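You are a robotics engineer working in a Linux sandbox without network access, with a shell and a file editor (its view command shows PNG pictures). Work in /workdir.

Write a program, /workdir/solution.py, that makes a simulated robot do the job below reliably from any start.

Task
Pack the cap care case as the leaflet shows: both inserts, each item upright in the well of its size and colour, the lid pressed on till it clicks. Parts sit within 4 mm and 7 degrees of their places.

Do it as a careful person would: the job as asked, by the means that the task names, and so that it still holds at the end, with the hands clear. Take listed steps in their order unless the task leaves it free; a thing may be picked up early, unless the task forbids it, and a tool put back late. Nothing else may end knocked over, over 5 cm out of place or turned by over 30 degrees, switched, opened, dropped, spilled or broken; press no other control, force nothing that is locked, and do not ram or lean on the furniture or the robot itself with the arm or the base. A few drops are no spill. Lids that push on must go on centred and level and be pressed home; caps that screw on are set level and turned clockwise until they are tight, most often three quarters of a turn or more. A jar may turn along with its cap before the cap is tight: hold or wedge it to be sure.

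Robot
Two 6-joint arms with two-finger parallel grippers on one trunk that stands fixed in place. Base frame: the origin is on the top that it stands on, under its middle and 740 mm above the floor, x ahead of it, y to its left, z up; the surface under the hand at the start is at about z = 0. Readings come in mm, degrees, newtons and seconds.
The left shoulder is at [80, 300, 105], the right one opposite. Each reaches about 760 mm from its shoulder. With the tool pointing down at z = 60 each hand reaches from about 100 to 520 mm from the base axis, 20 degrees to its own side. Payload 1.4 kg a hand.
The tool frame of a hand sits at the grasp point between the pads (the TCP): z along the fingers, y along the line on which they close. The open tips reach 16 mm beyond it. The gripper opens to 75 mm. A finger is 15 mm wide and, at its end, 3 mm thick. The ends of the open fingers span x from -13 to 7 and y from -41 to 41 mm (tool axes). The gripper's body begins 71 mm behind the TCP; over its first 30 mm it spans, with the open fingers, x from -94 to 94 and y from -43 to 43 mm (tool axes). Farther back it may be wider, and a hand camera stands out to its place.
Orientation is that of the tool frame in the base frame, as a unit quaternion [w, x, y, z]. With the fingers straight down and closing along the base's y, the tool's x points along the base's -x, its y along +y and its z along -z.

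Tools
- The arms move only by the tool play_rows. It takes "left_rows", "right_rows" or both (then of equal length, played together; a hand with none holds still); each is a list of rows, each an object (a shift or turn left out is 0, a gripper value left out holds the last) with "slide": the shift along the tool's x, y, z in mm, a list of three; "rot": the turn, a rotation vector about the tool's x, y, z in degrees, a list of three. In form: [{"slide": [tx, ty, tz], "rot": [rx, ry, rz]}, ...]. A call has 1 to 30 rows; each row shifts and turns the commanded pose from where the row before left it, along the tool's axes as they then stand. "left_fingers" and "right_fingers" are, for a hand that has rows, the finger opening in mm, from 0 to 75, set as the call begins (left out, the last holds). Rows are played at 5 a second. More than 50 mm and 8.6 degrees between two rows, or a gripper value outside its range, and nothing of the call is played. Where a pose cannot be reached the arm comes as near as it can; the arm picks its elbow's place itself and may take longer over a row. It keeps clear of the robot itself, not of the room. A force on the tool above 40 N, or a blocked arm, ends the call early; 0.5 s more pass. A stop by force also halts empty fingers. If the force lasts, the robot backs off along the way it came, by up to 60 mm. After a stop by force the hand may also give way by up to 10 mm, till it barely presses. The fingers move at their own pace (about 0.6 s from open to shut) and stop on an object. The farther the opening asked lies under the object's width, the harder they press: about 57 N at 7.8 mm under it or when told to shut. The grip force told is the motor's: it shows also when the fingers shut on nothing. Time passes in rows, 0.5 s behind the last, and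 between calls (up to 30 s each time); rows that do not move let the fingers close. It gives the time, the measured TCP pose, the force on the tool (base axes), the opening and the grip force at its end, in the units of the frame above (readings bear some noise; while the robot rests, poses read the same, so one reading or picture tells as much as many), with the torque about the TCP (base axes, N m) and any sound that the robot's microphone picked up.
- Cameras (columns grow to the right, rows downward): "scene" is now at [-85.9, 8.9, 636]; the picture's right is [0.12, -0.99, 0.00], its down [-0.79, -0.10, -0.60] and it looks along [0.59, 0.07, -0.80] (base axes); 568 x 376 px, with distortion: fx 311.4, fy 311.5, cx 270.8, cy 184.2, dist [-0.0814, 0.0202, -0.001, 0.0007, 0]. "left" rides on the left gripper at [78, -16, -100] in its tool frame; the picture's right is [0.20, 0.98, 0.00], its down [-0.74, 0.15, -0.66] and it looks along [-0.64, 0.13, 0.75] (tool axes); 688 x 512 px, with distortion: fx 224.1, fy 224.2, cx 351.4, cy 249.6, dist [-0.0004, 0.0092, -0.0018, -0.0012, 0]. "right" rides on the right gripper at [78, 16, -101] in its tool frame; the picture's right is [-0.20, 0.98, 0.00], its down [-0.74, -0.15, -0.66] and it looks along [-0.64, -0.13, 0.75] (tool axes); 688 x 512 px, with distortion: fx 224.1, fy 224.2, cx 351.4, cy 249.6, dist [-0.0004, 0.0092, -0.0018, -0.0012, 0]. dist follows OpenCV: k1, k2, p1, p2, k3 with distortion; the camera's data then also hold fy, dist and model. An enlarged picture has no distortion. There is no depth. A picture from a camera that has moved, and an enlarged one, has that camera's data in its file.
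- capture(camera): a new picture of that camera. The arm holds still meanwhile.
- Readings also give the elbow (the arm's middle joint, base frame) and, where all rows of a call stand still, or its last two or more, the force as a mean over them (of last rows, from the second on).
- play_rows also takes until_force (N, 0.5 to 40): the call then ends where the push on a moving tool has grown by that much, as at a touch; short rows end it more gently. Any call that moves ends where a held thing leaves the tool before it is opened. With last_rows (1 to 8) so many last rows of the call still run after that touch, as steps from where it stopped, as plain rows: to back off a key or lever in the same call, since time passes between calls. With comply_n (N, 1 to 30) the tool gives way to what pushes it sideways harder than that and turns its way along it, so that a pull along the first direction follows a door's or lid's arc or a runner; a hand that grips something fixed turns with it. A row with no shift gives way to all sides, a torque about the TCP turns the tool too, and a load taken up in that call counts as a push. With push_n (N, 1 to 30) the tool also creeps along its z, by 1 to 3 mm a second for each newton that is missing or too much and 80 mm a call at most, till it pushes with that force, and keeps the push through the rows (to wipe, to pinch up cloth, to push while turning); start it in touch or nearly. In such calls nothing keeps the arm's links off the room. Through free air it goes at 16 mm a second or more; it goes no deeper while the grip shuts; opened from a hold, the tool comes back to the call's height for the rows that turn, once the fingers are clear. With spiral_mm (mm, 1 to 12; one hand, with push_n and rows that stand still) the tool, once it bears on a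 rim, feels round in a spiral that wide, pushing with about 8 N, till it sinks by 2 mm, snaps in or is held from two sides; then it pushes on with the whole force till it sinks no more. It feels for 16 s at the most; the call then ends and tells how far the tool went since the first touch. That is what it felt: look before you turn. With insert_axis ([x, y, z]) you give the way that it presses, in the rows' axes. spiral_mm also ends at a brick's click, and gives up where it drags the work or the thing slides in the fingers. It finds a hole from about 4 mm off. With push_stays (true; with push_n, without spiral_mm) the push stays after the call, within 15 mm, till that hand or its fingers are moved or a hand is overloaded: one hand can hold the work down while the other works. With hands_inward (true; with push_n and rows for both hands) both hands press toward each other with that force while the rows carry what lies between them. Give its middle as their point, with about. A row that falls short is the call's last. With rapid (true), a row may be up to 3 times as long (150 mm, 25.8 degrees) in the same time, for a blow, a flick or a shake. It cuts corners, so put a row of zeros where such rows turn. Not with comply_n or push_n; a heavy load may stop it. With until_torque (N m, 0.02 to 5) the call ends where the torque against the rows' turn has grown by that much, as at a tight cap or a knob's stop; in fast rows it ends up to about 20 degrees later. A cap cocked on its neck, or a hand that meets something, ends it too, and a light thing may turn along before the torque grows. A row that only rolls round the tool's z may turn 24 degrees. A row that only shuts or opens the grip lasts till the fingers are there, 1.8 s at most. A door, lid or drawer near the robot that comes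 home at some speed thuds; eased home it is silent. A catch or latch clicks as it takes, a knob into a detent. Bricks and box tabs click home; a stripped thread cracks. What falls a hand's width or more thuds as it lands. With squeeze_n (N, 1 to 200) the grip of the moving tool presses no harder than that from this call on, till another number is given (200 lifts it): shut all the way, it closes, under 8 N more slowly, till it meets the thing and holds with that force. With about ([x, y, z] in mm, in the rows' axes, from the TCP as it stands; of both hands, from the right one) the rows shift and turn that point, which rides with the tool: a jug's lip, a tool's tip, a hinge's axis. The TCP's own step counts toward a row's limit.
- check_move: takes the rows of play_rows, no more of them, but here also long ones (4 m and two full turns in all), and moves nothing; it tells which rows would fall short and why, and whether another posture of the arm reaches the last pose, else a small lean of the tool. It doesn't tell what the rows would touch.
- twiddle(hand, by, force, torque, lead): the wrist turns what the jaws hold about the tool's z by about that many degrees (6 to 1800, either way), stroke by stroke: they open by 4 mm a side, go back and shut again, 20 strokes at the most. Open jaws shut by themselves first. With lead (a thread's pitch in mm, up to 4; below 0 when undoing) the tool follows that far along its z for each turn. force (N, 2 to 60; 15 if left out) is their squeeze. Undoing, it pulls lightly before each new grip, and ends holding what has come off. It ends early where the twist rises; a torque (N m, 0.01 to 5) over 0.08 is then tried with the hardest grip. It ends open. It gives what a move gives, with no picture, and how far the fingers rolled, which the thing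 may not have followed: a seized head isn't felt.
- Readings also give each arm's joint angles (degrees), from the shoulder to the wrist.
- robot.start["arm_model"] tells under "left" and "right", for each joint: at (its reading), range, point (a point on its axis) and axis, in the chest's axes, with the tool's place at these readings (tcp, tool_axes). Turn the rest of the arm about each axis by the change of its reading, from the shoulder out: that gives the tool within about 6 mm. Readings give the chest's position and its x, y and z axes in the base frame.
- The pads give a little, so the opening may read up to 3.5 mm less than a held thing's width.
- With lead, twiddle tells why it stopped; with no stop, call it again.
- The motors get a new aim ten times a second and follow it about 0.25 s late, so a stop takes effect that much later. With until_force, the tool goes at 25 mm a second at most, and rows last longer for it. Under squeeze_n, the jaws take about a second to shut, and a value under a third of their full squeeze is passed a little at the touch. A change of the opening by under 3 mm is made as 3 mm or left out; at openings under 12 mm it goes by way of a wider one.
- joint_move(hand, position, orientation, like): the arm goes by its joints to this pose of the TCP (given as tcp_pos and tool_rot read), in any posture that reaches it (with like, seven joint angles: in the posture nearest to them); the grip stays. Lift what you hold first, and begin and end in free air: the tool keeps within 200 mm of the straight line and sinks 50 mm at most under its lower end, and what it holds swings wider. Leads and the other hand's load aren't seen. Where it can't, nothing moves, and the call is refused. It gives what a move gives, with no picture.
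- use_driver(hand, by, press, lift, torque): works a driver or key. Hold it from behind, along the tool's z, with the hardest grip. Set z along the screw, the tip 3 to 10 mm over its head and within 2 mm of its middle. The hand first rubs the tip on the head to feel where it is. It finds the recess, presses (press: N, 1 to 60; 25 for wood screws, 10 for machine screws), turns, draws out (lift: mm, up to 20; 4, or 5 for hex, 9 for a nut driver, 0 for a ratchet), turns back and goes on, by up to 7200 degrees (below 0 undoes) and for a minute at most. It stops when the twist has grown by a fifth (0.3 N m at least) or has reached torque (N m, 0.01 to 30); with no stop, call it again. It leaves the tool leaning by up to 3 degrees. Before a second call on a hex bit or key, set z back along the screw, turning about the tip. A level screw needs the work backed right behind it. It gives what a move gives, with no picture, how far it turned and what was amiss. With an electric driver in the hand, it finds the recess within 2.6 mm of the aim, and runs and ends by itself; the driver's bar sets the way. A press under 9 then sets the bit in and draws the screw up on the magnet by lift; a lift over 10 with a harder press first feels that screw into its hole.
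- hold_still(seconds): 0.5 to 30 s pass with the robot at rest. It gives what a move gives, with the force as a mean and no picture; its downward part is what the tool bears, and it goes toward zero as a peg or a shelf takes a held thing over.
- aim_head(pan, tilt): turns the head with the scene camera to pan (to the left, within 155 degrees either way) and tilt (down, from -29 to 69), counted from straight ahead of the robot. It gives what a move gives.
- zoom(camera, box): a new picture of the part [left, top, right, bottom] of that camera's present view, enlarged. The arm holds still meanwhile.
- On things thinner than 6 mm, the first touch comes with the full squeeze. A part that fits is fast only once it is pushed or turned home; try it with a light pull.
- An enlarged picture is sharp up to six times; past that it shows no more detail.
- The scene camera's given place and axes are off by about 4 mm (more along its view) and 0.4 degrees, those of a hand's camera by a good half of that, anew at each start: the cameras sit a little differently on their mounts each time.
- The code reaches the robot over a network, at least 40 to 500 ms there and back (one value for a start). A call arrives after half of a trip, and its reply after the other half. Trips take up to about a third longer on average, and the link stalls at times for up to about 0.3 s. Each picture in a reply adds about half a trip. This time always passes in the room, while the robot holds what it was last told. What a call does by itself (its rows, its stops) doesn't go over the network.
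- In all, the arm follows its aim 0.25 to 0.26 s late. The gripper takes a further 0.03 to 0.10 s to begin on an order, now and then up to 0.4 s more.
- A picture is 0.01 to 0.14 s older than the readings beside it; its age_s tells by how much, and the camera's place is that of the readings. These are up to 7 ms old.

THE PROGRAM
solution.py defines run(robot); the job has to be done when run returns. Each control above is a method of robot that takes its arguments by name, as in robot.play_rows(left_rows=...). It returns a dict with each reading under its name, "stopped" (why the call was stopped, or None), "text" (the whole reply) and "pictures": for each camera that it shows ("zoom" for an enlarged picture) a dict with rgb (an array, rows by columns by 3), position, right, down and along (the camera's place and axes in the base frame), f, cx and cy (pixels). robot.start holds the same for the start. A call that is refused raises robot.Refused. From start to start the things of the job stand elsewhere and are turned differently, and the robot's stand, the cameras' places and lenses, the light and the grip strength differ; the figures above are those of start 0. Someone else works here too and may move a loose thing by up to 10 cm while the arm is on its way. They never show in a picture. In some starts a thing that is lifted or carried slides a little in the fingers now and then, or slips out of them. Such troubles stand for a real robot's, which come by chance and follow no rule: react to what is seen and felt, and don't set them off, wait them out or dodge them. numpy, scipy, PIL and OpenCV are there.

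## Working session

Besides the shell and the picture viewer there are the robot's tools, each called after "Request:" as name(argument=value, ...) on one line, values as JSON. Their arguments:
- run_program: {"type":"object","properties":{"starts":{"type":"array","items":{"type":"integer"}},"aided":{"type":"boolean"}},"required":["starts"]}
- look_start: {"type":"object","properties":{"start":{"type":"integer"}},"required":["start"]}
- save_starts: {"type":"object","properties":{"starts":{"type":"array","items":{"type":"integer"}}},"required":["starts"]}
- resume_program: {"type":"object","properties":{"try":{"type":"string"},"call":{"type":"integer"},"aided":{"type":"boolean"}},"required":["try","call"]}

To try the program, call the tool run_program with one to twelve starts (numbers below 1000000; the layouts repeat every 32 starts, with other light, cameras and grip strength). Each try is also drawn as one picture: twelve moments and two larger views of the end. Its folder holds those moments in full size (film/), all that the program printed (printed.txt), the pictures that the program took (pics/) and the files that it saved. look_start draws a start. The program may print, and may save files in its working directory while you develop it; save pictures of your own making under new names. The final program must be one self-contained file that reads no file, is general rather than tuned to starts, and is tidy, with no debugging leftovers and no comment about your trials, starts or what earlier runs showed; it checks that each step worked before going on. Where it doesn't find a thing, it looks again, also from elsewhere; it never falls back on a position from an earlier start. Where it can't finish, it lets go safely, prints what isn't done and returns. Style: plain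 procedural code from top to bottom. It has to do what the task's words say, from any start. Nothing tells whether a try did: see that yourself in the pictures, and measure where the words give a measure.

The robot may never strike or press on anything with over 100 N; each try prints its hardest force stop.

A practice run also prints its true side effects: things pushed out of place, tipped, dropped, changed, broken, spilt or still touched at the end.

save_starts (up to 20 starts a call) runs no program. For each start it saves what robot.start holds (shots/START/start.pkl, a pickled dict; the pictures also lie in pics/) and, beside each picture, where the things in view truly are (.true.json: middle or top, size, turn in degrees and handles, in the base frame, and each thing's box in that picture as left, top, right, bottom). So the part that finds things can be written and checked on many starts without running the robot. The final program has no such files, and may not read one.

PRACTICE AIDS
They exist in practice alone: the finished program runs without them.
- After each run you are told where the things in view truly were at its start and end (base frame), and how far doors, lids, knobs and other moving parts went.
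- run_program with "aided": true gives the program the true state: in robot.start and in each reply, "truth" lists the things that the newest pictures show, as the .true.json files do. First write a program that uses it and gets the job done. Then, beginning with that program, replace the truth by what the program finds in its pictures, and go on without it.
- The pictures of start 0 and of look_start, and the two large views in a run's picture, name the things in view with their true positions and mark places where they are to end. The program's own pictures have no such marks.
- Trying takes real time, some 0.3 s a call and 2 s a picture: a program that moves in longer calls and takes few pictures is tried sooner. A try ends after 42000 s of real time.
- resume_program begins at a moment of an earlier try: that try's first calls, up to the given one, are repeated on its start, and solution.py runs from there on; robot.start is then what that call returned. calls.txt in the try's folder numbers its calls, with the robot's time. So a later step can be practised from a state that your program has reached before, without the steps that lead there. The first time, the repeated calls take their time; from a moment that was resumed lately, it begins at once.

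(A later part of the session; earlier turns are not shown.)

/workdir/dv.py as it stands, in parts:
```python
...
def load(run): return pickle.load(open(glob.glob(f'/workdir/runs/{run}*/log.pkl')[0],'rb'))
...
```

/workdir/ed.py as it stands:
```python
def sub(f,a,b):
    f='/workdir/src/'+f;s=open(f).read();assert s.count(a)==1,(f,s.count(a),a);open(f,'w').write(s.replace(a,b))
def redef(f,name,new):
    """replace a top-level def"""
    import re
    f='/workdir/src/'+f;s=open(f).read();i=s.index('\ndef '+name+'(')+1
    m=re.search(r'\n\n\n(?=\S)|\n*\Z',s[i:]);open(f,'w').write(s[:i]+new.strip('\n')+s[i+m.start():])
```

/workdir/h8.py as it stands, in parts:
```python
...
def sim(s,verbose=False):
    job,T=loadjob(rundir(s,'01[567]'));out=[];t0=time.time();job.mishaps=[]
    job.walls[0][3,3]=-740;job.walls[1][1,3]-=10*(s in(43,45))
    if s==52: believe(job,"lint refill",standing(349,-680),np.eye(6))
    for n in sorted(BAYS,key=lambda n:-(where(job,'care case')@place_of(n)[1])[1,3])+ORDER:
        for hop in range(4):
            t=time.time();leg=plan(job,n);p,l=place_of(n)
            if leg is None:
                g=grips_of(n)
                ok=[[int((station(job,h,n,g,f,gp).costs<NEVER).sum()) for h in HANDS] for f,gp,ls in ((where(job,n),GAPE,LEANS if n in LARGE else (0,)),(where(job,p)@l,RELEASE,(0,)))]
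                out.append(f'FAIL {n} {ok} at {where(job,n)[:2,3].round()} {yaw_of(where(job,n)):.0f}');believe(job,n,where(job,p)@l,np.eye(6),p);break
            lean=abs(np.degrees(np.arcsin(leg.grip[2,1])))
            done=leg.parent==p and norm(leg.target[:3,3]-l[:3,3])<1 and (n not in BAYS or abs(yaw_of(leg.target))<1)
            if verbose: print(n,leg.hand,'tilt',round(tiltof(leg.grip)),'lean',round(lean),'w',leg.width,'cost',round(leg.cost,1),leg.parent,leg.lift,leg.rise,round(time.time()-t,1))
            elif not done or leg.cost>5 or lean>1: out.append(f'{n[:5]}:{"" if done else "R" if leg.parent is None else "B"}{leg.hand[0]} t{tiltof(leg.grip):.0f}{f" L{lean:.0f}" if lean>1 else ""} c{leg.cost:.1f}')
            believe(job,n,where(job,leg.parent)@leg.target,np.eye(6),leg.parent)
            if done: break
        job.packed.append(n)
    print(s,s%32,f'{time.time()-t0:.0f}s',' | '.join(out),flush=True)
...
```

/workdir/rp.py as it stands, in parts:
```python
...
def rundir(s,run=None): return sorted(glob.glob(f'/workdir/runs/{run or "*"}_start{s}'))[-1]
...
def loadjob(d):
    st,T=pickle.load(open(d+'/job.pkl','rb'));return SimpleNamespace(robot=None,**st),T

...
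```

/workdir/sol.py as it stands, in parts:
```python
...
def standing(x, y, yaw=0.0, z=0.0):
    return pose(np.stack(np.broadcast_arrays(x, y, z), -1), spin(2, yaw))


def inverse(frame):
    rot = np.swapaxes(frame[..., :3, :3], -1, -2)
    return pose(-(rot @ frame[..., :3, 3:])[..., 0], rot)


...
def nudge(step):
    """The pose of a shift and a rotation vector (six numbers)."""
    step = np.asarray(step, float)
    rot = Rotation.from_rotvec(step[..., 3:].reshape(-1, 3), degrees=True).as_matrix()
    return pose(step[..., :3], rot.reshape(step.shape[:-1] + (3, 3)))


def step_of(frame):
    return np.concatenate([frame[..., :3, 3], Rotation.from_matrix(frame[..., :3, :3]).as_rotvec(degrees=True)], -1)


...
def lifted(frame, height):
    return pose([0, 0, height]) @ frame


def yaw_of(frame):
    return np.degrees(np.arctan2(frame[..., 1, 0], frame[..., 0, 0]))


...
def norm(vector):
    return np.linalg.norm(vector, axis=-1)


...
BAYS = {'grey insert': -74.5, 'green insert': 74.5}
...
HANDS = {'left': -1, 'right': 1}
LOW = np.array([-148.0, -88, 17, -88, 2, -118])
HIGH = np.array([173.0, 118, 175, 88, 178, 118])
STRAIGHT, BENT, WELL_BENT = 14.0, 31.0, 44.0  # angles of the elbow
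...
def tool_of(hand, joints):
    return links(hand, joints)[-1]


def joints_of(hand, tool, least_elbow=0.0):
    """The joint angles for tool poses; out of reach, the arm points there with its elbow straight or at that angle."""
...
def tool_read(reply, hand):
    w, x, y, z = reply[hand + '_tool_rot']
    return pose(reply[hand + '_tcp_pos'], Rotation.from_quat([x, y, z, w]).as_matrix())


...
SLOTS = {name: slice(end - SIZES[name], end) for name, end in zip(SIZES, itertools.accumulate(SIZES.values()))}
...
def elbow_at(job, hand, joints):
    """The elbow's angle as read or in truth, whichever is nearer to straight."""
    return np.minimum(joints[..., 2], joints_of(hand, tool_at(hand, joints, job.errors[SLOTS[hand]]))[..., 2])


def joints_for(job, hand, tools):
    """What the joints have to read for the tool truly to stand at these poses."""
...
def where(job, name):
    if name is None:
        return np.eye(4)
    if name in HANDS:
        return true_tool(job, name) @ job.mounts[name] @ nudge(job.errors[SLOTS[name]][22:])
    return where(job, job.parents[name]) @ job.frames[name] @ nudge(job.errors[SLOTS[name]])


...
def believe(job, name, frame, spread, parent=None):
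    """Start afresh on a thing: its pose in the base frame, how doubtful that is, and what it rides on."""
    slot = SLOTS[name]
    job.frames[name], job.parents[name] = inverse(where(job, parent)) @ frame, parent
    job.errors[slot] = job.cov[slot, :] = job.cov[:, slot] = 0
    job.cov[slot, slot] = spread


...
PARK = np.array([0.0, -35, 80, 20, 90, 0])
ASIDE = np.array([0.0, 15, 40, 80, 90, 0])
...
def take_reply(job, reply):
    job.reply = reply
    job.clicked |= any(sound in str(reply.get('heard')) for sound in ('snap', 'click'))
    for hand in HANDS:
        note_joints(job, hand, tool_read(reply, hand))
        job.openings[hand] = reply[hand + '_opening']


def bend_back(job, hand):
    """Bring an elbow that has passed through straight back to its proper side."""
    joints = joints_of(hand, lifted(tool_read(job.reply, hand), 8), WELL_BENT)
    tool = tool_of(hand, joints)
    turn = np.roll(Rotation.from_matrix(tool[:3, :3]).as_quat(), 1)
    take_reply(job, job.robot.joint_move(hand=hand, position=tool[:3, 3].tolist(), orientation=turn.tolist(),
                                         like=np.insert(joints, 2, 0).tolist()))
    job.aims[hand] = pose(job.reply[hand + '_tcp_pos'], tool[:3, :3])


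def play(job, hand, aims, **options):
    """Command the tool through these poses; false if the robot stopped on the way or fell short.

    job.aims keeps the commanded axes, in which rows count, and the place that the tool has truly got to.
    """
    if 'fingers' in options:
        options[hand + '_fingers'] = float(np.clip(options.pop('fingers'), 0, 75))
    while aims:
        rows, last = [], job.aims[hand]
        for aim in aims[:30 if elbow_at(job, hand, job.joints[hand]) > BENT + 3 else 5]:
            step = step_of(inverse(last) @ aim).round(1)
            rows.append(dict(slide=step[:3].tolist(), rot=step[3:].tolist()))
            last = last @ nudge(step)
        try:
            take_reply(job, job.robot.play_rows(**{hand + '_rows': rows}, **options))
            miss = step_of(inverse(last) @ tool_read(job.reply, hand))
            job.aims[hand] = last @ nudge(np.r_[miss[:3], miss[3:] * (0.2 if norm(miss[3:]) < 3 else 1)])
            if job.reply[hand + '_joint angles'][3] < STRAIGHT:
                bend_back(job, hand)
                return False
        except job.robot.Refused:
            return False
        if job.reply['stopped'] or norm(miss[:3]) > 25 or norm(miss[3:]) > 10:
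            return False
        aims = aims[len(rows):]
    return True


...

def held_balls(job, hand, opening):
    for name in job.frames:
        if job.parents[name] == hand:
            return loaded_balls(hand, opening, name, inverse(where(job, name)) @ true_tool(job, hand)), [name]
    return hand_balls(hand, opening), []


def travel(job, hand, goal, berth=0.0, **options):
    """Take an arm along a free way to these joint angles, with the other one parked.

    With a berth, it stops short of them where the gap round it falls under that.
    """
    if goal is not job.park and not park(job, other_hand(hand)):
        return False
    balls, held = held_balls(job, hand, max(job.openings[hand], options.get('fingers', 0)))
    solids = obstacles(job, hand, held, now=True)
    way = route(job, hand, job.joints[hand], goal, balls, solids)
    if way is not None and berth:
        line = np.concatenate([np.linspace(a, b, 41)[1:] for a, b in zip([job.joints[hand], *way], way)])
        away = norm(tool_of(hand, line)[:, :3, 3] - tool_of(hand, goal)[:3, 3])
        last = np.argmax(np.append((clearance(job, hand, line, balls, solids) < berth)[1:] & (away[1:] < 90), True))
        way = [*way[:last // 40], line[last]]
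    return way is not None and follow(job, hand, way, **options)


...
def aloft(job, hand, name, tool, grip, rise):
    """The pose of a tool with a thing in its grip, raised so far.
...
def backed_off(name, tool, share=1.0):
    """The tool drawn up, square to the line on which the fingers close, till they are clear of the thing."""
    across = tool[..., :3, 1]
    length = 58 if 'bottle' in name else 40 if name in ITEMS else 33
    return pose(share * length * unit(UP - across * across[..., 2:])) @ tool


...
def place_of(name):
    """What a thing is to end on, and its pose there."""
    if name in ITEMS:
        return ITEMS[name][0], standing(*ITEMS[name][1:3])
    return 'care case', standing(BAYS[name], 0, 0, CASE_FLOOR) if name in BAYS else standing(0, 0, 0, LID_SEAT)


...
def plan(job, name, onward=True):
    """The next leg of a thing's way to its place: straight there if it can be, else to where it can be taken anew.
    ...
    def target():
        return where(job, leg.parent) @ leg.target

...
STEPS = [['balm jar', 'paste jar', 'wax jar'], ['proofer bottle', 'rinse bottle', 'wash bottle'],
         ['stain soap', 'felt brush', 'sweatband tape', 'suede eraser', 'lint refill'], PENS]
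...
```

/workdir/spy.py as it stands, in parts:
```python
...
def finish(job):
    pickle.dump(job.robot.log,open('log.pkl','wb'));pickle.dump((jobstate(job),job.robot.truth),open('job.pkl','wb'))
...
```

```bash
cd /workdir; head -5 dv2.py; python - <<'E'
s=open('h8.py').read()
s=s.replace("            if verbose: print(n,","""            tk=where(job,n)@leg.grip;tp=where(job,leg.parent)@leg.target@leg.grip
            el=[float(elbow_at(job,leg.hand,joints_for(job,leg.hand,np.array([t,backed_off(n,t),aloft(job,leg.hand,n,t,leg.grip,r)]))).min()) for t,r in ((tk,leg.lift),(tp,leg.rise))]
            if min(el)<36: out.append(f'E {n[:5]} {el[0]:.0f}/{el[1]:.0f}')
            if verbose: print(n,""")
s=s.replace("elif not done or leg.cost>5 or lean>1:","elif not done or leg.cost>7:")
open('h8.py','w').write(s)
E
export OMP_NUM_THREADS=1; (python h8.py $(seq 32 47) > o0.txt 2>&1 &  python h8.py $(seq 48 63) > o1.txt 2>&1; wait); cat o0.txt o1.txt
```

```text
from dv import load,gain,save,grid
import sol,pickle,glob,sys,time
from sol import *
np.set_printoptions(precision=2,suppress=True,linewidth=170)
def rawview(c,gains=None):
Traceback (most recent call last):
  File "/workdir/h8.py", line 27, in <module>
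    for s in sys.argv[1:]: sim(int(s),len(sys.argv)==2)
                           ~~~^^^^^^^^^^^^^^^^^^^^^^^^^
  File "/workdir/h8.py", line 10, in sim
    t=time.time();leg=plan(job,n);p,l=place_of(n)
                      ~~~~^^^^^^^
  File "/workdir/sol.py", line 1739, in plan
    takes = [station(job, hand, name, grips, frame, gape) for hand in HANDS]
             ~~~~~~~^^^^^^^^^^^^^^^^^^^^^^^^^^^^^^^^^^^^^
  File "/workdir/sol.py", line 1605, in station
    solids = obstacles(job, hand, [name])
  File "/workdir/sol.py", line 1279, in obstacles
    frames = links(other, job.joints[other] if now else job.park)
                                                        ^^^^^^^^
AttributeError: 'types.SimpleNamespace' object has no attribute 'park'
Traceback (most recent call last):
  File "/workdir/h8.py", line 27, in <module>
    for s in sys.argv[1:]: sim(int(s),len(sys.argv)==2)
                           ~~~^^^^^^^^^^^^^^^^^^^^^^^^^
  File "/workdir/h8.py", line 10, in sim
    t=time.time();leg=plan(job,n);p,l=place_of(n)
                      ~~~~^^^^^^^
  File "/workdir/sol.py", line 1739, in plan
    takes = [station(job, hand, name, grips, frame, gape) for hand in HANDS]
             ~~~~~~~^^^^^^^^^^^^^^^^^^^^^^^^^^^^^^^^^^^^^
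  File "/workdir/sol.py", line 1605, in station
    solids = obstacles(job, hand, [name])
  File "/workdir/sol.py", line 1279, in obstacles
    frames = links(other, job.joints[other] if now else job.park)
                                                        ^^^^^^^^
AttributeError: 'types.SimpleNamespace' object has no attribute 'park'
```

```bash
cd /workdir; python - <<'E'
s=open('h8.py').read()
s=s.replace("t=time.time();leg=plan(job,n)","job.park=ASIDE if where(job,n)[0,3]<40 else PARK;t=time.time();leg=plan(job,n)")
s=s.replace("    job.walls[0][3,3]=-740","""    recent=sorted(glob.glob('/workdir/runs/04[27]_start*/job.pkl'));e=pickle.load(open(recent[(s+int(os.environ.get('K',0)))%len(recent)],'rb'))[0]['errors']
    for h in HANDS: job.errors[SLOTS[h]]=e[SLOTS[h]]
    job.walls[0][3,3]=-740""")
open('h8.py','w').write(s)
E
export OMP_NUM_THREADS=1; (python h8.py $(seq 32 47) > o0.txt 2>&1 &  python h8.py $(seq 48 63) > o1.txt 2>&1; wait); cat o0.txt o1.txt
```

```text
32 0 21s grey :Br t31 c1.2 | case :Rl t-0 L23 c4.9
33 1 15s 
34 2 28s balm :Rl t-22 c7.7
35 3 20s 
36 4 16s grey :Br t16 c0.6
37 5 20s 
38 6 21s case :Rl t50 L16 c4.7
39 7 40s sweat:r t-22 c9.1
40 8 16s E green 35/131 | E case  41/36
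41 9 15s 
42 10 31s FAIL green insert [[0, 34], [48, 1]] at [ 545. -334.] -83 | grey :Rr t31 c1.4 | FAIL stain soap [[7, 0], [42, 0]] at [  72. -165.] 79 | lint :Rr t8 c0.1 | case :Rl t50 L8 c3.1
43 11 15s green:Rr t50 L8 c2.8 | felt :Rr t-30 c2.5
44 12 24s green:Rr t44 L16 c3.8 | grey :Rr t16 L16 c2.7 | case :Rl t-0 L16 c3.1
45 13 24s green:Rr t44 L16 c3.9 | case :Rl t-0 L16 c2.8
46 14 21s case :Rl t-12 L8 c2.0
47 15 21s green:Rr t50 L16 c3.9 | case :Rl t16 c0.9
48 16 21s grey :Br t31 c1.1 | green:Rr t38 c1.7 | case :Rl t44 L8 c2.2
49 17 15s 
50 18 24s grey :Rr t31 c0.6 | lint :r t-12 c8.0 | case :Rl t8 L30 c7.9
51 19 18s 
52 20 15s 
53 21 19s green:Rr t50 L16 c4.3 | case :Rl t-0 L8 c1.4
54 22 18s 
55 23 17s 
56 24 17s green:Rr t44 L8 c2.6 | case :Rl t-0 L16 c2.7
57 25 21s green:Rr t44 L16 c3.7 | case :Rl t24 c0.8
58 26 15s 
59 27 16s 
60 28 36s E grey  64/35 | stain:Rr t-38 c4.2
61 29 16s 
62 30 34s green:Rr t31 c0.6 | grey :Rr t24 c0.4 | stain:Rr t-0 c0.6 | felt :Rr t16 c2.4 | E suede 34/109 | lint :Rr t-22 c1.7
63 31 19s felt :Rr t24 c0.6
```

```bash
cd /workdir; export OMP_NUM_THREADS=1; (for k in 1 2 3 4 5; do K=$k python h8.py 42 42 | head -1; done > o0.txt 2>&1 &  mkdir -p old; cat src_047/[0-9]*.py > old/sol.py; cp h8.py rp.py dv2.py dv.py old/; cd old; sed -i '/el=\[float/d;/min(el)/d' h8.py; for k in 0 1 2 3 4; do K=$k python h8.py 42 42 | head -1; done > ../o1.txt 2>&1; wait); cut -c1-250 o0.txt; echo; cut -c1-250 o1.txt; grep "PLAN" runs/047_start138/notes.txt | cut -c1-150 | head -30
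```

```text
42 10 24s green:r t50 c10.4 | grey :Rr t24 c1.4 | case :Rl t38 L16 c3.4
Traceback (most recent call last):
  File "/workdir/h8.py", line 29, in <module>
    for s in sys.argv[1:]: sim(int(s),len(sys.argv)==2)
                           ~~~^^^^^^^^^^^^^^^^^^^^^^^^^
  File "/workdir/h8.py", line 27, in sim
    print(s,s%32,f'{time.time()-t0:.0f}s',' | '.join(out),flush=True)
    ~~~~~^^^^^^^^^^^^^^^^^^^^^^^^^^^^^^^^^^^^^^^^^^^^^^^^^^^^^^^^^^^^
BrokenPipeError: [Errno 32] Broken pipe
Exception ignored on flushing sys.stdout:
BrokenPipeError: [Errno 32] Broken pipe
42 10 21s green:Rr t16 c0.2 | E green 56/34 | green:r t50 c11.2 | grey :Rr t24 c1.6 | stain:Rr t-22 c4.4 | lint :Rr t-12 c0.8 | case :Rl t50 L8 c3.1
Traceback (most recent call last):
  File "/workdir/h8.py", line 29, in <module>
    for s in sys.argv[1:]: sim(int(s),len(sys.argv)==2)
                           ~~~^^^^^^^^^^^^^^^^^^^^^^^^^
  File "/workdir/h8.py", line 27, in sim
    print(s,s%32,f'{time.time()-t0:.0f}s',' | '.join(out),flush=True)
    ~~~~~^^^^^^^^^^^^^^^^^^^^^^^^^^^^^^^^^^^^^^^^^^^^^^^^^^^^^^^^^^^^
BrokenPipeError: [Errno 32] Broken pipe
Exception ignored on flushing sys.stdout:
BrokenPipeError: [Errno 32] Broken pipe
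42 10 19s green:Rr t16 c0.2 | E green 63/32 | green:r t50 c12.2 | grey :Rr t24 L8 c1.9 | lint :Rr t8 c0.1 | case :Rl t50 L8 c3.3
Traceback (most recent call last):
  File "/workdir/h8.py", line 29, in <module>
    for s in sys.argv[1:]: sim(int(s),len(sys.argv)==2)
                           ~~~^^^^^^^^^^^^^^^^^^^^^^^^^
  File "/workdir/h8.py", line 27, in sim
    print(s,s%32,f'{time.time()-t0:.0f}s',' | '.join(out),flush=True)
    ~~~~~^^^^^^^^^^^^^^^^^^^^^^^^^^^^^^^^^^^^^^^^^^^^^^^^^^^^^^^^^^^^
BrokenPipeError: [Errno 32] Broken pipe
Exception ignored on flushing sys.stdout:
BrokenPipeError: [Errno 32] Broken pipe
42 10 23s green:Rr t16 c0.1 | E green 64/33 | green:r t50 c11.6 | grey :Rr t24 L8 c2.0 | FAIL stain soap [[9, 4], [42, 0]] at [  72. -165.] 79 | lint :Rr t8 c0.1 | case :Rl t31 L16 c3.2
Traceback (most recent call last):
  File "/workdir/h8.py", line 29, in <module>
    for s in sys.argv[1:]: sim(int(s),len(sys.argv)==2)
                           ~~~^^^^^^^^^^^^^^^^^^^^^^^^^
  File "/workdir/h8.py", line 27, in sim
    print(s,s%32,f'{time.time()-t0:.0f}s',' | '.join(out),flush=True)
    ~~~~~^^^^^^^^^^^^^^^^^^^^^^^^^^^^^^^^^^^^^^^^^^^^^^^^^^^^^^^^^^^^
BrokenPipeError: [Errno 32] Broken pipe
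Exception ignored on flushing sys.stdout:
BrokenPipeError: [Errno 32] Broken pipe
42 10 21s green:Rr t16 c0.2 | E green 56/34 | green:r t50 c11.2 | grey :Rr t24 c1.5 | stain:Rr t-22 c4.6 | lint :Rr t-12 c0.8 | case :Rl t50 L8 c3.1
Traceback (most recent call last):
  File "/workdir/h8.py", line 29, in <module>
    for s in sys.argv[1:]: sim(int(s),len(sys.argv)==2)
                           ~~~^^^^^^^^^^^^^^^^^^^^^^^^^
  File "/workdir/h8.py", line 27, in sim
    print(s,s%32,f'{time.time()-t0:.0f}s',' | '.join(out),flush=True)
    ~~~~~^^^^^^^^^^^^^^^^^^^^^^^^^^^^^^^^^^^^^^^^^^^^^^^^^^^^^^^^^^^^
BrokenPipeError: [Errno 32] Broken pipe
Exception ignored on flushing sys.stdout:
BrokenPipeError: [Errno 32] Broken pipe

42 10 28s FAIL green insert [[0, 34], [48, 1]] at [ 545. -334.] -83 | grey :Rr t31 c1.4 | FAIL stain soap [[7, 0], [42, 0]] at [  72. -165.] 79 | lint :Rr t8 c0.1 | case :Rl t44 L8 c2.5
Traceback (most recent call last):
  File "/workdir/old/h8.py", line 27, in <module>
    for s in sys.argv[1:]: sim(int(s),len(sys.argv)==2)
                           ~~~^^^^^^^^^^^^^^^^^^^^^^^^^
  File "/workdir/old/h8.py", line 25, in sim
    print(s,s%32,f'{time.time()-t0:.0f}s',' | '.join(out),flush=True)
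    ~~~~~^^^^^^^^^^^^^^^^^^^^^^^^^^^^^^^^^^^^^^^^^^^^^^^^^^^^^^^^^^^^
BrokenPipeError: [Errno 32] Broken pipe
Exception ignored on flushing sys.stdout:
BrokenPipeError: [Errno 32] Broken pipe
42 10 14s green:r t50 c10.0 | grey :Rr t24 c1.3 | case :Rl t50 L8 c3.1
Traceback (most recent call last):
  File "/workdir/old/h8.py", line 27, in <module>
    for s in sys.argv[1:]: sim(int(s),len(sys.argv)==2)
                           ~~~^^^^^^^^^^^^^^^^^^^^^^^^^
  File "/workdir/old/h8.py", line 25, in sim
    print(s,s%32,f'{time.time()-t0:.0f}s',' | '.join(out),flush=True)
    ~~~~~^^^^^^^^^^^^^^^^^^^^^^^^^^^^^^^^^^^^^^^^^^^^^^^^^^^^^^^^^^^^
BrokenPipeError: [Errno 32] Broken pipe
Exception ignored on flushing sys.stdout:
BrokenPipeError: [Errno 32] Broken pipe
42 10 17s green:Rr t16 c0.2 | green:r t50 c9.6 | grey :Rr t24 c1.2 | stain:Rr t-22 c4.4 | lint :Rr t-12 c0.8
Traceback (most recent call last):
  File "/workdir/old/h8.py", line 27, in <module>
    for s in sys.argv[1:]: sim(int(s),len(sys.argv)==2)
                           ~~~^^^^^^^^^^^^^^^^^^^^^^^^^
  File "/workdir/old/h8.py", line 25, in sim
    print(s,s%32,f'{time.time()-t0:.0f}s',' | '.join(out),flush=True)
    ~~~~~^^^^^^^^^^^^^^^^^^^^^^^^^^^^^^^^^^^^^^^^^^^^^^^^^^^^^^^^^^^^
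BrokenPipeError: [Errno 32] Broken pipe
Exception ignored on flushing sys.stdout:
BrokenPipeError: [Errno 32] Broken pipe
42 10 17s green:Rr t16 c0.2 | green:r t50 c9.7 | grey :Rr t24 c0.7 | lint :Rr t8 c0.1 | case :Rl t50 L8 c3.1
Traceback (most recent call last):
  File "/workdir/old/h8.py", line 27, in <module>
    for s in sys.argv[1:]: sim(int(s),len(sys.argv)==2)
                           ~~~^^^^^^^^^^^^^^^^^^^^^^^^^
  File "/workdir/old/h8.py", line 25, in sim
    print(s,s%32,f'{time.time()-t0:.0f}s',' | '.join(out),flush=True)
    ~~~~~^^^^^^^^^^^^^^^^^^^^^^^^^^^^^^^^^^^^^^^^^^^^^^^^^^^^^^^^^^^^
BrokenPipeError: [Errno 32] Broken pipe
Exception ignored on flushing sys.stdout:
BrokenPipeError: [Errno 32] Broken pipe
42 10 21s green:Rr t16 c0.1 | green:r t50 c9.7 | grey :Rr t24 c0.6 | FAIL stain soap [[9, 4], [42, 0]] at [  72. -165.] 79 | lint :Rr t8 c0.1 | case :Rl t44 L8 c2.6
Traceback (most recent call last):
  File "/workdir/old/h8.py", line 27, in <module>
    for s in sys.argv[1:]: sim(int(s),len(sys.argv)==2)
                           ~~~^^^^^^^^^^^^^^^^^^^^^^^^^
  File "/workdir/old/h8.py", line 25, in sim
    print(s,s%32,f'{time.time()-t0:.0f}s',' | '.join(out),flush=True)
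    ~~~~~^^^^^^^^^^^^^^^^^^^^^^^^^^^^^^^^^^^^^^^^^^^^^^^^^^^^^^^^^^^^
BrokenPipeError: [Errno 32] Broken pipe
Exception ignored on flushing sys.stdout:
BrokenPipeError: [Errno 32] Broken pipe
[49] PLAN green insert right  tilt 50 lean 0 w 32 cost 10.2 care case [74.5 -0.   6. ] 1s ([546.0, -335.0, 21.0], -83.0, 0) [ 546.4 -334.7    0.1]
[89] PLAN grey insert right  tilt 24 lean 0 w 12 cost 1.4 None [ 470. -200.    0.] 1s ([565.0, -138.0, 21.0], -89.0, 0) [ 565.3 -138.8    0.1]
[112] PLAN grey insert right  tilt 16 lean 0 w 12 cost 1.3 care case [-74.5   0.    6. ] 0s ([472.0, -200.0, 21.0], -165.0, 0) [ 470.9 -201.5   -0. ]
[128] PLAN grey insert right held tilt 15 lean 0 w 12 cost 0.0 None [ 530. -300.   -0.] 1s ([397.0, 75.0, 78.0], 104.0, 6) [398.4  75.6  58.4]
[140] PLAN grey insert right  tilt 24 lean 0 w 12 cost 0.5 care case [-74.5  -0.    6. ] 0s ([532.0, -297.0, 21.0], 90.0, 0) [ 530.8 -299.4    0. ]
[175] PLAN balm jar left  tilt 8 lean 0 w 38 cost 0.0 grey insert [42.1 61.1 -0. ] 1s ([354.0, 518.0, 22.0], -67.0, 0) [355.  518.3  -0. ]
[206] PLAN paste jar left  tilt 8 lean 0 w 38 cost 0.1 grey insert [42.1 -0.   0. ] 1s ([189.0, 337.0, 22.0], 92.0, 0) [189.7 337.1  -0.1]
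[229] PLAN wax jar left  tilt 8 lean 0 w 38 cost 0.1 grey insert [ 42.1 -61.1  -0. ] 1s ([142.0, 157.0, 22.0], 70.0, 0) [143.3 156.8   0.1]
[252] PLAN proofer bottle left  tilt 8 lean 0 w 30 cost 0.0 grey insert [-42.1  61.1   0. ] 1s ([253.0, 533.0, 39.0], -20.0, 0) [254.1 533.5   0. ]
[260] PLAN proofer bottle left  tilt 8 lean 0 w 30 cost 0.0 grey insert [-42.1  61.1   0. ] 1s ([253.0, 533.0, 39.0], -20.0, 0) [254.1 533.5   0. ]
[281] PLAN rinse bottle left  tilt 16 lean 0 w 30 cost 0.1 grey insert [-42.1  -0.   -0. ] 1s ([434.0, 375.0, 39.0], 35.0, 0) [435.1 375.2  -0. ]
[304] PLAN wash bottle left  tilt 16 lean 0 w 30 cost 0.1 grey insert [-42.1 -61.1   0. ] 1s ([139.0, 95.0, 39.0], -80.0, 0) [139.8  95.   -0. ]
[325] PLAN stain soap left  tilt 16 lean 0 w 46 cost 3.0 green insert [51.5  0.  -0. ] 1s None [  72.9 -165.     0. ]
[348] PLAN felt brush left  tilt 31 lean 0 w 22 cost 1.9 green insert [ 51.5 -61.1   0. ] 1s ([227.0, -243.0, 22.0], -180.0, 0) [ 227.1 -243.6   -0.1]
[384] PLAN sweatband tape left  tilt 8 lean 0 w 40 cost 0.0 green insert [ 0.3 61.1 -0. ] 1s ([140.0, -17.0, 21.0], -163.0, 0) [139.9 -17.1  -0.2]
[405] PLAN suede eraser left  tilt 8 lean 0 w 18 cost 0.1 green insert [  0.3 -61.1  -0. ] 0s ([192.0, 61.0, 22.0], 63.0, 0) [192.2  61.   -0.1]
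[437] PLAN lint refill right  tilt -0 lean 0 w 34 cost 0.1 None [130. -20.   0.] 5s None [ 169.6 -295.1    0.1]
[461] PLAN lint refill left  tilt -0 lean 0 w 34 cost 0.1 green insert [51.5 61.1  0. ] 1s None [129.4 -19.6   0. ]
[486] PLAN teal fabric pen right  tilt 24 lean 0 w 14 cost 0.3 green insert [-50.5  68.5   0. ] 1s ([332.0, -248.0, 44.0], -73.0, 0) [ 331.5 -248.5   
[510] PLAN purple fabric pen right  tilt 31 lean 0 w 14 cost 0.6 green insert [-50.5  22.8   0. ] 1s ([318.0, -205.0, 44.0], -73.0, 0) [ 319.  -205.2 
[540] PLAN black fabric pen left  tilt 24 lean 0 w 14 cost 0.3 green insert [-50.5 -22.8   0. ] 1s ([305.0, -162.0, 44.0], -73.0, 0) [ 305.6 -162.6   
[562] PLAN red fabric pen left  tilt 16 lean 0 w 14 cost 0.2 green insert [-50.5 -68.5  -0. ] 1s ([292.0, -119.0, 44.0], -73.0, 0) [ 292.3 -119.5    4
[589] PLAN case lid left  tilt 50 lean -16 w 24 cost 4.7 None [130. 720.   0.] 2s None [579.9 602.8   0. ]
[603] PLAN case lid left held tilt 50 lean -17 w 24 cost 0.0 None [130. 720.   0.] 1s None [553.1 592.5  21.3]
[607] PLAN case lid left held tilt 49 lean -2 w 24 cost 5.0 care case [ 0.  0. 19.] 1s None [173.6 693.2  42.6]
```

```bash
cd /workdir; rm -r old; cat > h8.py <<'E'
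from rp import *
def tiltof(G): return float(np.degrees(np.arctan2(-G[2,0],-G[2,2])))
def sim(s,K):
    job,T=loadjob(rundir(s,'01[567]'));out=[];job.mishaps=[];job.packed=[]
    recent=sorted(glob.glob('/workdir/runs/04[27]_start*/job.pkl'));e=pickle.load(open(recent[(s+K)%len(recent)],'rb'))[0]['errors']
    for h in HANDS: job.errors[SLOTS[h]]=e[SLOTS[h]]
    job.walls[0][3,3]=-740;job.walls[1][1,3]-=10*(s in(43,45))
    if s==52: believe(job,"lint refill",standing(349,-680),np.eye(6))
    for step in [sorted(BAYS,key=lambda n:-(where(job,'care case')@place_of(n)[1])[1,3]),*STEPS,['case lid']]:
      for turn,n in enumerate(step*2):
        if n in job.packed: continue
        p,l=place_of(n);done=False
        for hop in range(5):
            job.park=ASIDE if where(job,n)[0,3]<40 else PARK;leg=plan(job,n)
            if leg is None: break
            done=leg.parent==p and norm(leg.target[:3,3]-l[:3,3])<1 and (n not in BAYS or abs(yaw_of(leg.target))<1)
            tk=where(job,n)@leg.grip;tp=where(job,leg.parent)@leg.target@leg.grip
            el=[float(elbow_at(job,leg.hand,joints_for(job,leg.hand,np.array([t,backed_off(n,t),aloft(job,leg.hand,n,t,leg.grip,r)]))).min()) for t,r in ((tk,leg.lift),(tp,leg.rise))]
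            if min(el)<32: out.append(f'E {n[:5]} {el[0]:.0f}/{el[1]:.0f}')
            if leg.cost>9: out.append(f'{n[:5]} c{leg.cost:.0f}')
            believe(job,n,where(job,leg.parent)@leg.target,np.eye(6),leg.parent)
            if done: break
        if not done: out.append(('later ' if turn<len(step) else 'FAIL ')+n)
        if not done and turn>=len(step): believe(job,n,where(job,p)@l,np.eye(6),p);done=True
        if done: job.packed.append(n)
    if out: print(s,s%32,'K',K,' | '.join(out),flush=True)
if __name__=='__main__':
    for K in map(int,sys.argv[1].split(',')):
        for s in sys.argv[2:] or range(32,64): sim(int(s),K)
        print('done',K,flush=True)
E
OMP_NUM_THREADS=1 nohup python h8.py 0,3,7,11,15,19 > o0.txt 2>&1 &
ls runs/047_start146/snap* | tr '\n' ' '; grep -n "^\[5[1-6]" runs/047_start146/notes.txt | grep -v "check\|glide\|doubt" | cut -c1-170 | head -30; echo "047_start146 558" > resume.txt
```

```text
runs/047_start146/snap127.pkl runs/047_start146/snap167.pkl runs/047_start146/snap214.pkl runs/047_start146/snap239.pkl runs/047_start146/snap260.pkl runs/047_start146/snap284.pkl runs/047_start146/snap309.pkl runs/047_start146/snap332.pkl runs/047_start146/snap357.pkl runs/047_start146/snap378.pkl runs/047_start146/snap405.pkl runs/047_start146/snap427.pkl runs/047_start146/snap482.pkl runs/047_start146/snap505.pkl runs/047_start146/snap558.pkl runs/047_start146/snap573.pkl runs/047_start146/snap587.pkl runs/047_start146/snap601.pkl runs/047_start146/snap615.pkl runs/047_start146/snap67.pkl 466:[516] take 12.9 ([313.0, -205.0, 74.0], -79.0, 0) [-0.3  0.1  1.6  0.2  0.6  0.3]
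490:[534] put ([341.0, 110.0, 46.0], -37.0, 0) [342.2 114.5   5.9]
491:[534] PLAN purple fabric pen left  tilt 8 lean 0 w 14 cost 0.0 green insert [-50.5  22.8  -0. ] 1s ([341.0, 110.0, 46.0], -37.0, 0) [342.2 114.5   5.9]
492:[535] TRAVEL FAILED right [  0. -35.  80.  20.  90.   0.] [ 9.7 -6.8 25.2 58.5 97.3 -5. ]
493:[535] TRAVEL FAILED left [28.6 20.8 81.3 74.1 86.7  8.5] [ -1.6 -34.9  79.8  19.9  88.5   0.8]
494:[535] TAKE FAILED 50.0 ([341.0, 110.0, 46.0], -37.0, 0) [  65.4  128.4 -551.1  -18.7 -111.7  -10.1]
495:[535] PLAN purple fabric pen left  tilt 8 lean 0 w 14 cost 0.1 green insert [-50.5  22.8  -0. ] 1s ([341.0, 110.0, 46.0], -37.0, 0) [342.2 114.5   5.9]
505:[548] take 12.9 ([340.0, 110.0, 75.0], -38.0, 1) [ 0.4  0.1 -0.9 -0.5  0.1  0. ]
517:[558] put ([342.0, 110.0, 46.0], -55.0, 0) [341.  109.2   6. ]
518:[558] PACKED purple fabric pen ([342.0, 110.0, 46.0], -55.0, 0)
519:[558] snap
520:[558] PLAN black fabric pen right  tilt 16 lean 0 w 14 cost 0.1 green insert [-50.5 -22.8   0. ] 1s ([305.0, -159.0, 44.0], -78.0, 0) [ 304.5 -160.     4.1]
521:[560] STOP stopped in row 17 (right hand): the arm was blocked; the commanded pose is now the measured one
522:[560] TRAVEL FAILED right [ 30.2  -5.1 110.6  55.8  88.7   1.6] [23.5 46.3 27.1 76.1 91.7 -3.4]
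523:[560] TAKE FAILED 29.9 ([305.0, -159.0, 44.0], -78.0, 0) [-243.8  -69.9  -38.     5.8  -10.9    1.5]
524:[560] PLAN black fabric pen right  tilt 16 lean 0 w 14 cost 0.1 green insert [-50.5 -22.8   0. ] 1s ([305.0, -159.0, 44.0], -78.0, 0) [ 304.5 -160.     4.1]
525:[561] TEXT right hand out of reach, approached as far as the arm can: row 1 (row 1: joint 3, 4 at its end (1 is at the shoulder); short by 5.0 mm and 1.0 degrees)
526:[561] TRAVEL FAILED right [ 30.4  -4.9 110.4  56.3  92.9  16.2] [23.6 46.3 27.1 76.1 91.7 -3.4]
527:[561] TAKE FAILED 29.9 ([305.0, -159.0, 44.0], -78.0, 0) [-253.9   -9.4  -35.     0.2  -11.5  -12.4]
528:[561] PLAN black fabric pen right  tilt 16 lean 0 w 14 cost 0.1 green insert [-50.5 -22.8   0. ] 1s ([305.0, -159.0, 44.0], -78.0, 0) [ 304.5 -160.     4.1]
529:[562] TEXT right hand out of reach, approached as far as the arm can: row 1 (row 1: joint 3, 4 at its end (1 is at the shoulder); short by 6.0 mm and 1.0 degrees)
530:[562] TRAVEL FAILED right [ 30.   -4.9 110.4  56.3  84.6 -13. ] [23.6 46.8 26.2 76.7 91.7 -3.4]
531:[562] TAKE FAILED 29.9 ([305.0, -159.0, 44.0], -78.0, 0) [-219.2 -125.4  -44.9   11.2  -10.1   15.5]
532:[562] PLAN black fabric pen right  tilt 16 lean 0 w 14 cost 0.2 green insert [-50.5 -22.8   0. ] 1s ([305.0, -159.0, 44.0], -78.0, 0) [ 304.5 -160.     4.1]
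533:[563] TEXT right hand out of reach, approached as far as the arm can: row 1 (row 1: joint 3, 4 at its end (1 is at the shoulder); short by 6.0 mm and 1.0 degrees)
534:[563] TRAVEL FAILED right [ 30.6  -4.4 109.8  58.   96.7  31. ] [23.6 46.7 26.4 76.6 91.7 -3.4]
535:[563] TAKE FAILED 29.9 ([305.0, -159.0, 44.0], -78.0, 0) [-248.5   51.6  -36.4   -5.3  -11.8  -26.4]
536:[563] PLAN black fabric pen right  tilt 16 lean 0 w 14 cost 0.2 green insert [-50.5 -22.8   0. ] 1s ([305.0, -159.0, 44.0], -78.0, 0) [ 304.5 -160.     4.1]
537:[564] TEXT right hand out of reach, approached as far as the arm can: row 1 (row 1: joint 3, 4 at its end (1 is at the shoulder); short by 6.0 mm and 1.0 degrees)
538:[564] TRAVEL FAILED right [ 29.8  -4.4 109.8  58.   80.7 -27.8] [23.6 46.7 26.5 76.5 91.7 -3.4]
```

Request:
resume_program(try="047_start146", call=558, aided=true)

```text
start 146: the program ran to its end; ended at 1253 s after 141 calls; force stops 0; side effects: none; picture: runs/048_start146/film.png
truly, at the start (base frame, mm): care case middle [320.0, 135.0, 16.0], turned -94.0 degrees; grey insert middle [602.0, -175.0, 21.0], turned 87.0 degrees; wash bottle middle [261.0, 398.0, 39.0], turned 36.0 degrees; rinse bottle middle [386.0, 344.0, 39.0], turned -85.0 degrees; proofer bottle middle [257.0, 499.0, 39.0], turned 124.0 degrees; wax jar middle [483.0, 107.0, 22.0], turned 69.0 degrees; paste jar middle [79.0, 465.0, 22.0], turned 114.0 degrees; balm jar middle [177.0, 532.0, 22.0], turned 128.0 degrees; green insert middle [510.0, -350.0, 21.0], turned -90.0 degrees; red fabric pen middle [296.0, -115.0, 44.0], turned -78.0 degrees; black fabric pen middle [305.0, -159.0, 44.0], turned -78.0 degrees; purple fabric pen middle [314.0, -203.0, 44.0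], turned -78.0 degrees; teal fabric pen middle [324.0, -247.0, 44.0], turned -78.0 degrees; suede eraser middle [406.0, -78.0, 22.0], turned 85.0 degrees; sweatband tape middle [133.0, -96.0, 21.0], turned -59.0 degrees; felt brush middle [424.0, -203.0, 22.0], turned -27.0 degrees
truly, at the end (base frame, mm): care case middle [320.0, 135.0, 16.0], turned -94.0 degrees; grey insert middle [325.0, 210.0, 27.0], turned -94.0 degrees; wash bottle middle [266.0, 254.0, 45.0], turned 3.0 degrees; rinse bottle middle [328.0, 252.0, 45.0], turned -103.0 degrees; proofer bottle middle [388.0, 248.0, 45.0], turned 75.0 degrees; wax jar middle [262.0, 172.0, 28.0], turned 50.0 degrees; paste jar middle [324.0, 168.0, 28.0], turned -40.0 degrees; balm jar middle [384.0, 164.0, 28.0], turned 50.0 degrees; green insert middle [315.0, 60.0, 27.0], turned -93.0 degrees; red fabric pen middle [250.0, 115.0, 46.0], turned -52.0 degrees; black fabric pen middle [296.0, 112.0, 46.0], turned -82.0 degrees; purple fabric pen middle [342.0, 110.0, 46.0], turned -55.0 degrees; teal fabric pen middle [387.0, 108.0, 46.0], turned -37.0 degrees; suede eraser middle [254.0, 65.0, 28.0], turned 86.0 degrees; sweatband tape middle [377.0, 57.0, 27.0], turned -3.0 degrees; felt brush middle [251.0, 13.0, 28.0], turned -94.0 degrees
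The case is packed and its lid has clicked home.
699
```

```bash
cd /workdir; grep -v "check\|glide\|doubt" runs/048_start146/notes.txt | cut -c1-190 | head -14; grep -n joint_move runs/048_start146/calls.txt | cut -c1-250; python - <<'E'
import pickle
log=pickle.load(open('/workdir/runs/048_start146/log.pkl','rb'))
for i,(k,kw,r) in enumerate(log[:8]):
    if 'right_tcp_pos' in r: print(i,k,len(kw.get('right_rows',[])),r['right_tcp_pos'],r['right_joint angles'],r['stopped'],r['time_s'])
E
cat o0.txt
```

```text
[558] PLAN black fabric pen right  tilt 16 lean 0 w 14 cost 0.1 green insert [-50.5 -22.8   0. ] 1s ([305.0, -159.0, 44.0], -78.0, 0) [ 304.5 -160.     4.1]
[561] TRAVEL FAILED right [ 30.2  -5.1 110.6  55.8  88.7   1.6] [12.5  0.5 25.8 65.4 96.7 -4.5]
[561] TAKE FAILED 29.9 ([305.0, -159.0, 44.0], -78.0, 0) [-143.7 -120.2 -451.5   24.6  -66.6   11.4]
[561] PLAN black fabric pen right  tilt 16 lean 0 w 14 cost 0.2 green insert [-50.5 -22.8   0. ] 1s ([305.0, -159.0, 44.0], -78.0, 0) [ 304.5 -160.     4.1]
[563] TRAVEL FAILED right [ 30.4  -4.9 110.4  56.3  92.9  16.2] [17.3 11.  27.  75.2 95.9  1. ]
[563] TAKE FAILED 29.9 ([305.0, -159.0, 44.0], -78.0, 0) [-203.1  -77.8 -328.1    5.3  -47.7    0.8]
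[563] PLAN black fabric pen right  tilt 16 lean 0 w 14 cost 0.2 green insert [-50.5 -22.8   0. ] 1s ([305.0, -159.0, 44.0], -78.0, 0) [ 304.5 -160.     4.1]
[565] TRAVEL FAILED right [ 30.   -4.9 110.4  56.3  84.6 -13. ] [20.8 22.  27.1 76.4 92.3 -3.1]
[565] TAKE FAILED 29.9 ([305.0, -159.0, 44.0], -78.0, 0) [-194.7 -117.2 -249.8   18.3  -33.4   17.2]
[565] PLAN black fabric pen right  tilt 16 lean 0 w 14 cost 0.2 green insert [-50.5 -22.8   0. ] 1s ([305.0, -159.0, 44.0], -78.0, 0) [ 304.5 -160.     4.1]
[566] STOP stopped in row 5 (right hand): the arm was blocked; the commanded pose is now the measured one
[567] TRAVEL FAILED right [ 30.6  -4.4 109.8  58.   96.7  31. ] [23.8 34.3 19.8 82.9 93.5  7. ]
[567] TAKE FAILED 29.9 ([305.0, -159.0, 44.0], -78.0, 0) [-237.8   37.1 -165.6   -7.8  -23.8  -14.7]
[567] PLAN black fabric pen right  tilt 16 lean 0 w 14 cost 0.2 green insert [-50.5 -22.8   0. ] 1s ([305.0, -159.0, 44.0], -78.0, 0) [ 304.5 -160.     4.1]
561:561 995.8 s joint_move
563:563 999.6 s joint_move
565:565 1003.5 s joint_move
567:567 1008.4 s joint_move
0 start 0 [312.1, -282.3, 629.6] [9.6, 4.5, 0.0, 2.1, 70.3, 97.3, -5.0] None 986.7
1 play_rows 0 [312.1, -282.3, 629.6] [9.6, 4.5, 0.0, 2.1, 70.3, 97.3, -5.0] None 992.7
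2 play_rows 5 [372.7, -254.5, 573.6] [12.5, 12.6, 0.0, 0.7, 76.0, 96.8, -4.7] None 994.6
3 joint_move 0 [371.7, -254.0, 564.6] [12.6, 12.5, 0.0, 1.1, 78.0, 96.9, -4.5] None 995.8
4 play_rows 5 [423.8, -203.5, 460.1] [17.3, 23.8, 0.0, 0.5, 88.7, 95.9, 1.1] None 998.5
5 joint_move 0 [424.1, -203.7, 459.8] [17.3, 23.8, 0.0, 0.6, 88.7, 95.9, 1.1] None 999.6
6 play_rows 5 [469.5, -154.1, 380.1] [20.7, 35.0, 0.0, 0.5, 90.1, 92.2, -3.1] None 1002.4
7 joint_move 0 [469.8, -154.1, 380.1] [20.7, 35.0, 0.0, 0.6, 90.0, 92.2, -3.1] None 1003.5
39 7 K 0 sweat c9
42 10 K 0 later green insert | later stain soap | FAIL stain soap
done 0
42 10 K 3 E green 63/32 | green c12
done 3
34 2 K 7 paste c12
```

```bash
cd /workdir; python - <<'E'
import pickle,numpy as np
log=pickle.load(open('/workdir/runs/048_start146/log.pkl','rb'))
for i,(k,kw,r) in enumerate(log[:14]):
    if k=='joint_move': print(i,{a:np.round(b,2).tolist() if a!='hand' else b for a,b in kw.items()},r['right_tcp_pos'],r['right_joint angles'],'\n   ',r['text'][:330].replace('\n',' / '))
    elif k=='play_rows' and i>7: print(i,k,r['right_tcp_pos'],r['right_joint angles'],r['time_s'],r['text'][:200].replace('\n',' / '))
print({h:[(j.get('at'),j.get('range')) for j in (v['joints'] if 'joints' in v else v)] for h,v in pickle.load(open('/workdir/runs/047_start146/log.pkl','rb'))[0][2]['arm_model'].items() if h=='right'})
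E
```

```text
3 {'hand': 'right', 'position': [370.32, -255.02, 559.07], 'orientation': [0.71, -0.06, 0.7, 0.01], 'like': [12.42, -8.6, 0.0, 44.0, 54.02, 96.64, -4.72]} [371.7, -254.0, 564.6] [12.6, 12.5, 0.0, 1.1, 78.0, 96.9, -4.5] 
    time_s: 995.8 / left_tcp_pos: [295.4, 302.6, 601.5] / left_tool_rot: [0.844, -0.002, 0.536, 0.002] / left_ft_force: [0.0, -1.6, 0.4] / left_moment: [0.01, 0.03, -0.01] / left_opening: 20.9 / left_finger_force: 0.1 / left_joint angles: [-1.6, -34.5, 0.0, 78.9, 20.5, 88.8, 0.6] / left_elbow: [-69.1, 296.0, 323.0] / right_tcp_pos: [371.7, -254.0, 56
5 {'hand': 'right', 'position': [417.55, -205.45, 446.83], 'orientation': [0.55, -0.09, 0.83, 0.05], 'like': [17.3, 2.33, 0.0, 44.0, 66.8, 95.82, 1.06]} [424.1, -203.7, 459.8] [17.3, 23.8, 0.0, 0.6, 88.7, 95.9, 1.1] 
    time_s: 999.6 / left_tcp_pos: [295.4, 302.8, 601.5] / left_tool_rot: [0.844, -0.002, 0.536, 0.002] / left_ft_force: [0.7, -1.4, 0.0] / left_moment: [0.02, 0.02, 0.05] / left_opening: 20.9 / left_finger_force: 0.1 / left_joint angles: [-1.7, -34.5, 0.0, 78.9, 20.5, 88.8, 0.6] / left_elbow: [-69.1, 296.0, 323.0] / right_tcp_pos: [424.1, -203.7, 459
7 {'hand': 'right', 'position': [460.14, -157.66, 369.35], 'orientation': [0.45, -0.17, 0.87, 0.05], 'like': [20.79, 13.34, 0.0, 44.0, 68.19, 92.28, -3.08]} [469.8, -154.1, 380.1] [20.7, 35.0, 0.0, 0.6, 90.0, 92.2, -3.1] 
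    time_s: 1003.5 / left_tcp_pos: [295.4, 302.8, 601.5] / left_tool_rot: [0.844, -0.002, 0.536, 0.002] / left_ft_force: [0.0, -1.2, 0.6] / left_moment: [0.0, -0.01, 0.05] / left_opening: 20.9 / left_finger_force: 0.0 / left_joint angles: [-1.7, -34.5, 0.0, 78.9, 20.5, 88.8, 0.7] / left_elbow: [-69.1, 296.0, 323.0] / right_tcp_pos: [469.8, -154.1, 38
8 play_rows [494.0, -113.6, 315.2] [23.8, 43.6, 0.0, 0.6, 89.9, 93.5, 7.0] 1006.8 time_s: 1006.8 / left_tcp_pos: [295.4, 303.1, 601.4] / left_tool_rot: [0.844, -0.002, 0.536, 0.002] / left_ft_force: [0.1, 0.1, 1.0] / left_moment: [0.02, -0.05, -0.01] / left_opening: 20.9 / left_finger_force: 0
9 {'hand': 'right', 'position': [482.46, -118.69, 306.25], 'orientation': [0.38, -0.12, 0.91, 0.08], 'like': [23.8, 21.88, 0.0, 44.0, 68.21, 93.41, 6.99]} [486.6, -116.9, 309.2] [23.8, 40.6, 0.0, 7.0, 89.4, 93.5, 7.1] 
    time_s: 1008.4 / left_tcp_pos: [295.4, 302.9, 601.5] / left_tool_rot: [0.844, -0.002, 0.536, 0.002] / left_ft_force: [0.6, -0.3, -0.1] / left_moment: [0.01, 0.03, 0.01] / left_opening: 20.9 / left_finger_force: 0.0 / left_joint angles: [-1.6, -34.5, 0.0, 78.9, 20.5, 88.9, 0.6] / left_elbow: [-69.1, 296.0, 323.0] / right_tcp_pos: [486.6, -116.9, 3
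10 play_rows [420.4, -121.5, 235.2] [26.4, 10.3, 0.0, 71.8, 63.4, 88.1, -7.7] 1011.0 time_s: 1011.0 / left_tcp_pos: [295.4, 302.9, 601.5] / left_tool_rot: [0.844, -0.002, 0.536, 0.002] / left_ft_force: [-0.4, -0.1, 0.1] / left_moment: [0.04, 0.0, 0.02] / left_opening: 20.9 / left_finger_force: 0.
11 play_rows [315.4, -148.5, 128.9] [29.6, -2.6, 0.0, 105.9, 58.8, 81.6, -25.7] 1013.1 time_s: 1013.1 / left_tcp_pos: [295.4, 302.9, 601.5] / left_tool_rot: [0.844, -0.002, 0.536, 0.002] / left_ft_force: [0.8, 0.9, 0.3] / left_moment: [0.0, 0.04, 0.0] / left_opening: 20.9 / left_finger_force: 0.1 / lTraceback (most recent call last):
  File "<stdin>", line 6, in <module>
AttributeError: 'str' object has no attribute 'get'
```

```bash
cd /workdir; cat > t.py <<'E'
from ed import *
s=open('src/60_move.py').read();i=s.index('def bend_back');j=s.index('def play(');open('src/60_move.py','w').write(s[:i]+s[j:])
redef('60_move.py','play','''
def play(job, hand, aims, **options):
    """Command the tool through these poses; false if the robot stopped on the way or fell short.

    job.aims keeps the commanded axes, in which rows count, and the place that the tool has truly got to.
    An arm that is nearly straight goes only a few rows at a time.
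    """
    if 'fingers' in options:
        options[hand + '_fingers'] = float(np.clip(options.pop('fingers'), 0, 75))
    while aims:
        rows, last = [], job.aims[hand]
        for aim in aims[:30 if elbow_at(job, hand, job.joints[hand]) > BENT + 3 else 5]:
            step = step_of(inverse(last) @ aim).round(1)
            rows.append(dict(slide=step[:3].tolist(), rot=step[3:].tolist()))
            last = last @ nudge(step)
        try:
            take_reply(job, job.robot.play_rows(**{hand + '_rows': rows}, **options))
        except job.robot.Refused:
            return False
        miss = step_of(inverse(last) @ tool_read(job.reply, hand))
        job.aims[hand] = last @ nudge(np.r_[miss[:3], miss[3:] * (0.2 if norm(miss[3:]) < 3 else 1)])
        if job.reply['stopped'] or norm(miss[:3]) > 25 or norm(miss[3:]) > 10:
            return False
        aims = aims[len(rows):]
    return True
''')
sub('60_move.py','''def held_balls(''','''def bend_back(job, hand):
    """Bring an elbow that has passed through straight back to its proper side; the tool goes inward and up."""
    joints = np.clip(joints_of(hand, lifted(tool_read(job.reply, hand), 200), 75), LOW, HIGH)
    tool, like = tool_of(hand, joints), np.insert(joints, 2, 0).tolist()
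    place, turn = tool[:3, 3].tolist(), np.roll(Rotation.from_matrix(tool[:3, :3]).as_quat(), 1).tolist()
    try:
        take_reply(job, job.robot.joint_move(hand=hand, position=place, orientation=turn, like=like))
    except job.robot.Refused:
        return False
    job.aims[hand] = tool_read(job.reply, hand)
    return True


def held_balls(''')
sub('60_move.py','''    balls, held = held_balls(job, hand, max(''','''    if job.reply[hand + '_joint angles'][3] < STRAIGHT and not bend_back(job, hand):
        return False
    balls, held = held_balls(job, hand, max(''')
E
python t.py; cat > e24.py <<'E'

_pack24=pack
def pack(job,name):
    r=_pack24(job,name);finish(job);raise SystemExit
E
cp sol.py sol_h8.py; ./build.sh spy.py e19.py e24.py; cat o0.txt
```

```text
39 7 K 0 sweat c9
42 10 K 0 later green insert | later stain soap | FAIL stain soap
done 0
42 10 K 3 E green 63/32 | green c12
done 3
34 2 K 7 paste c12
```

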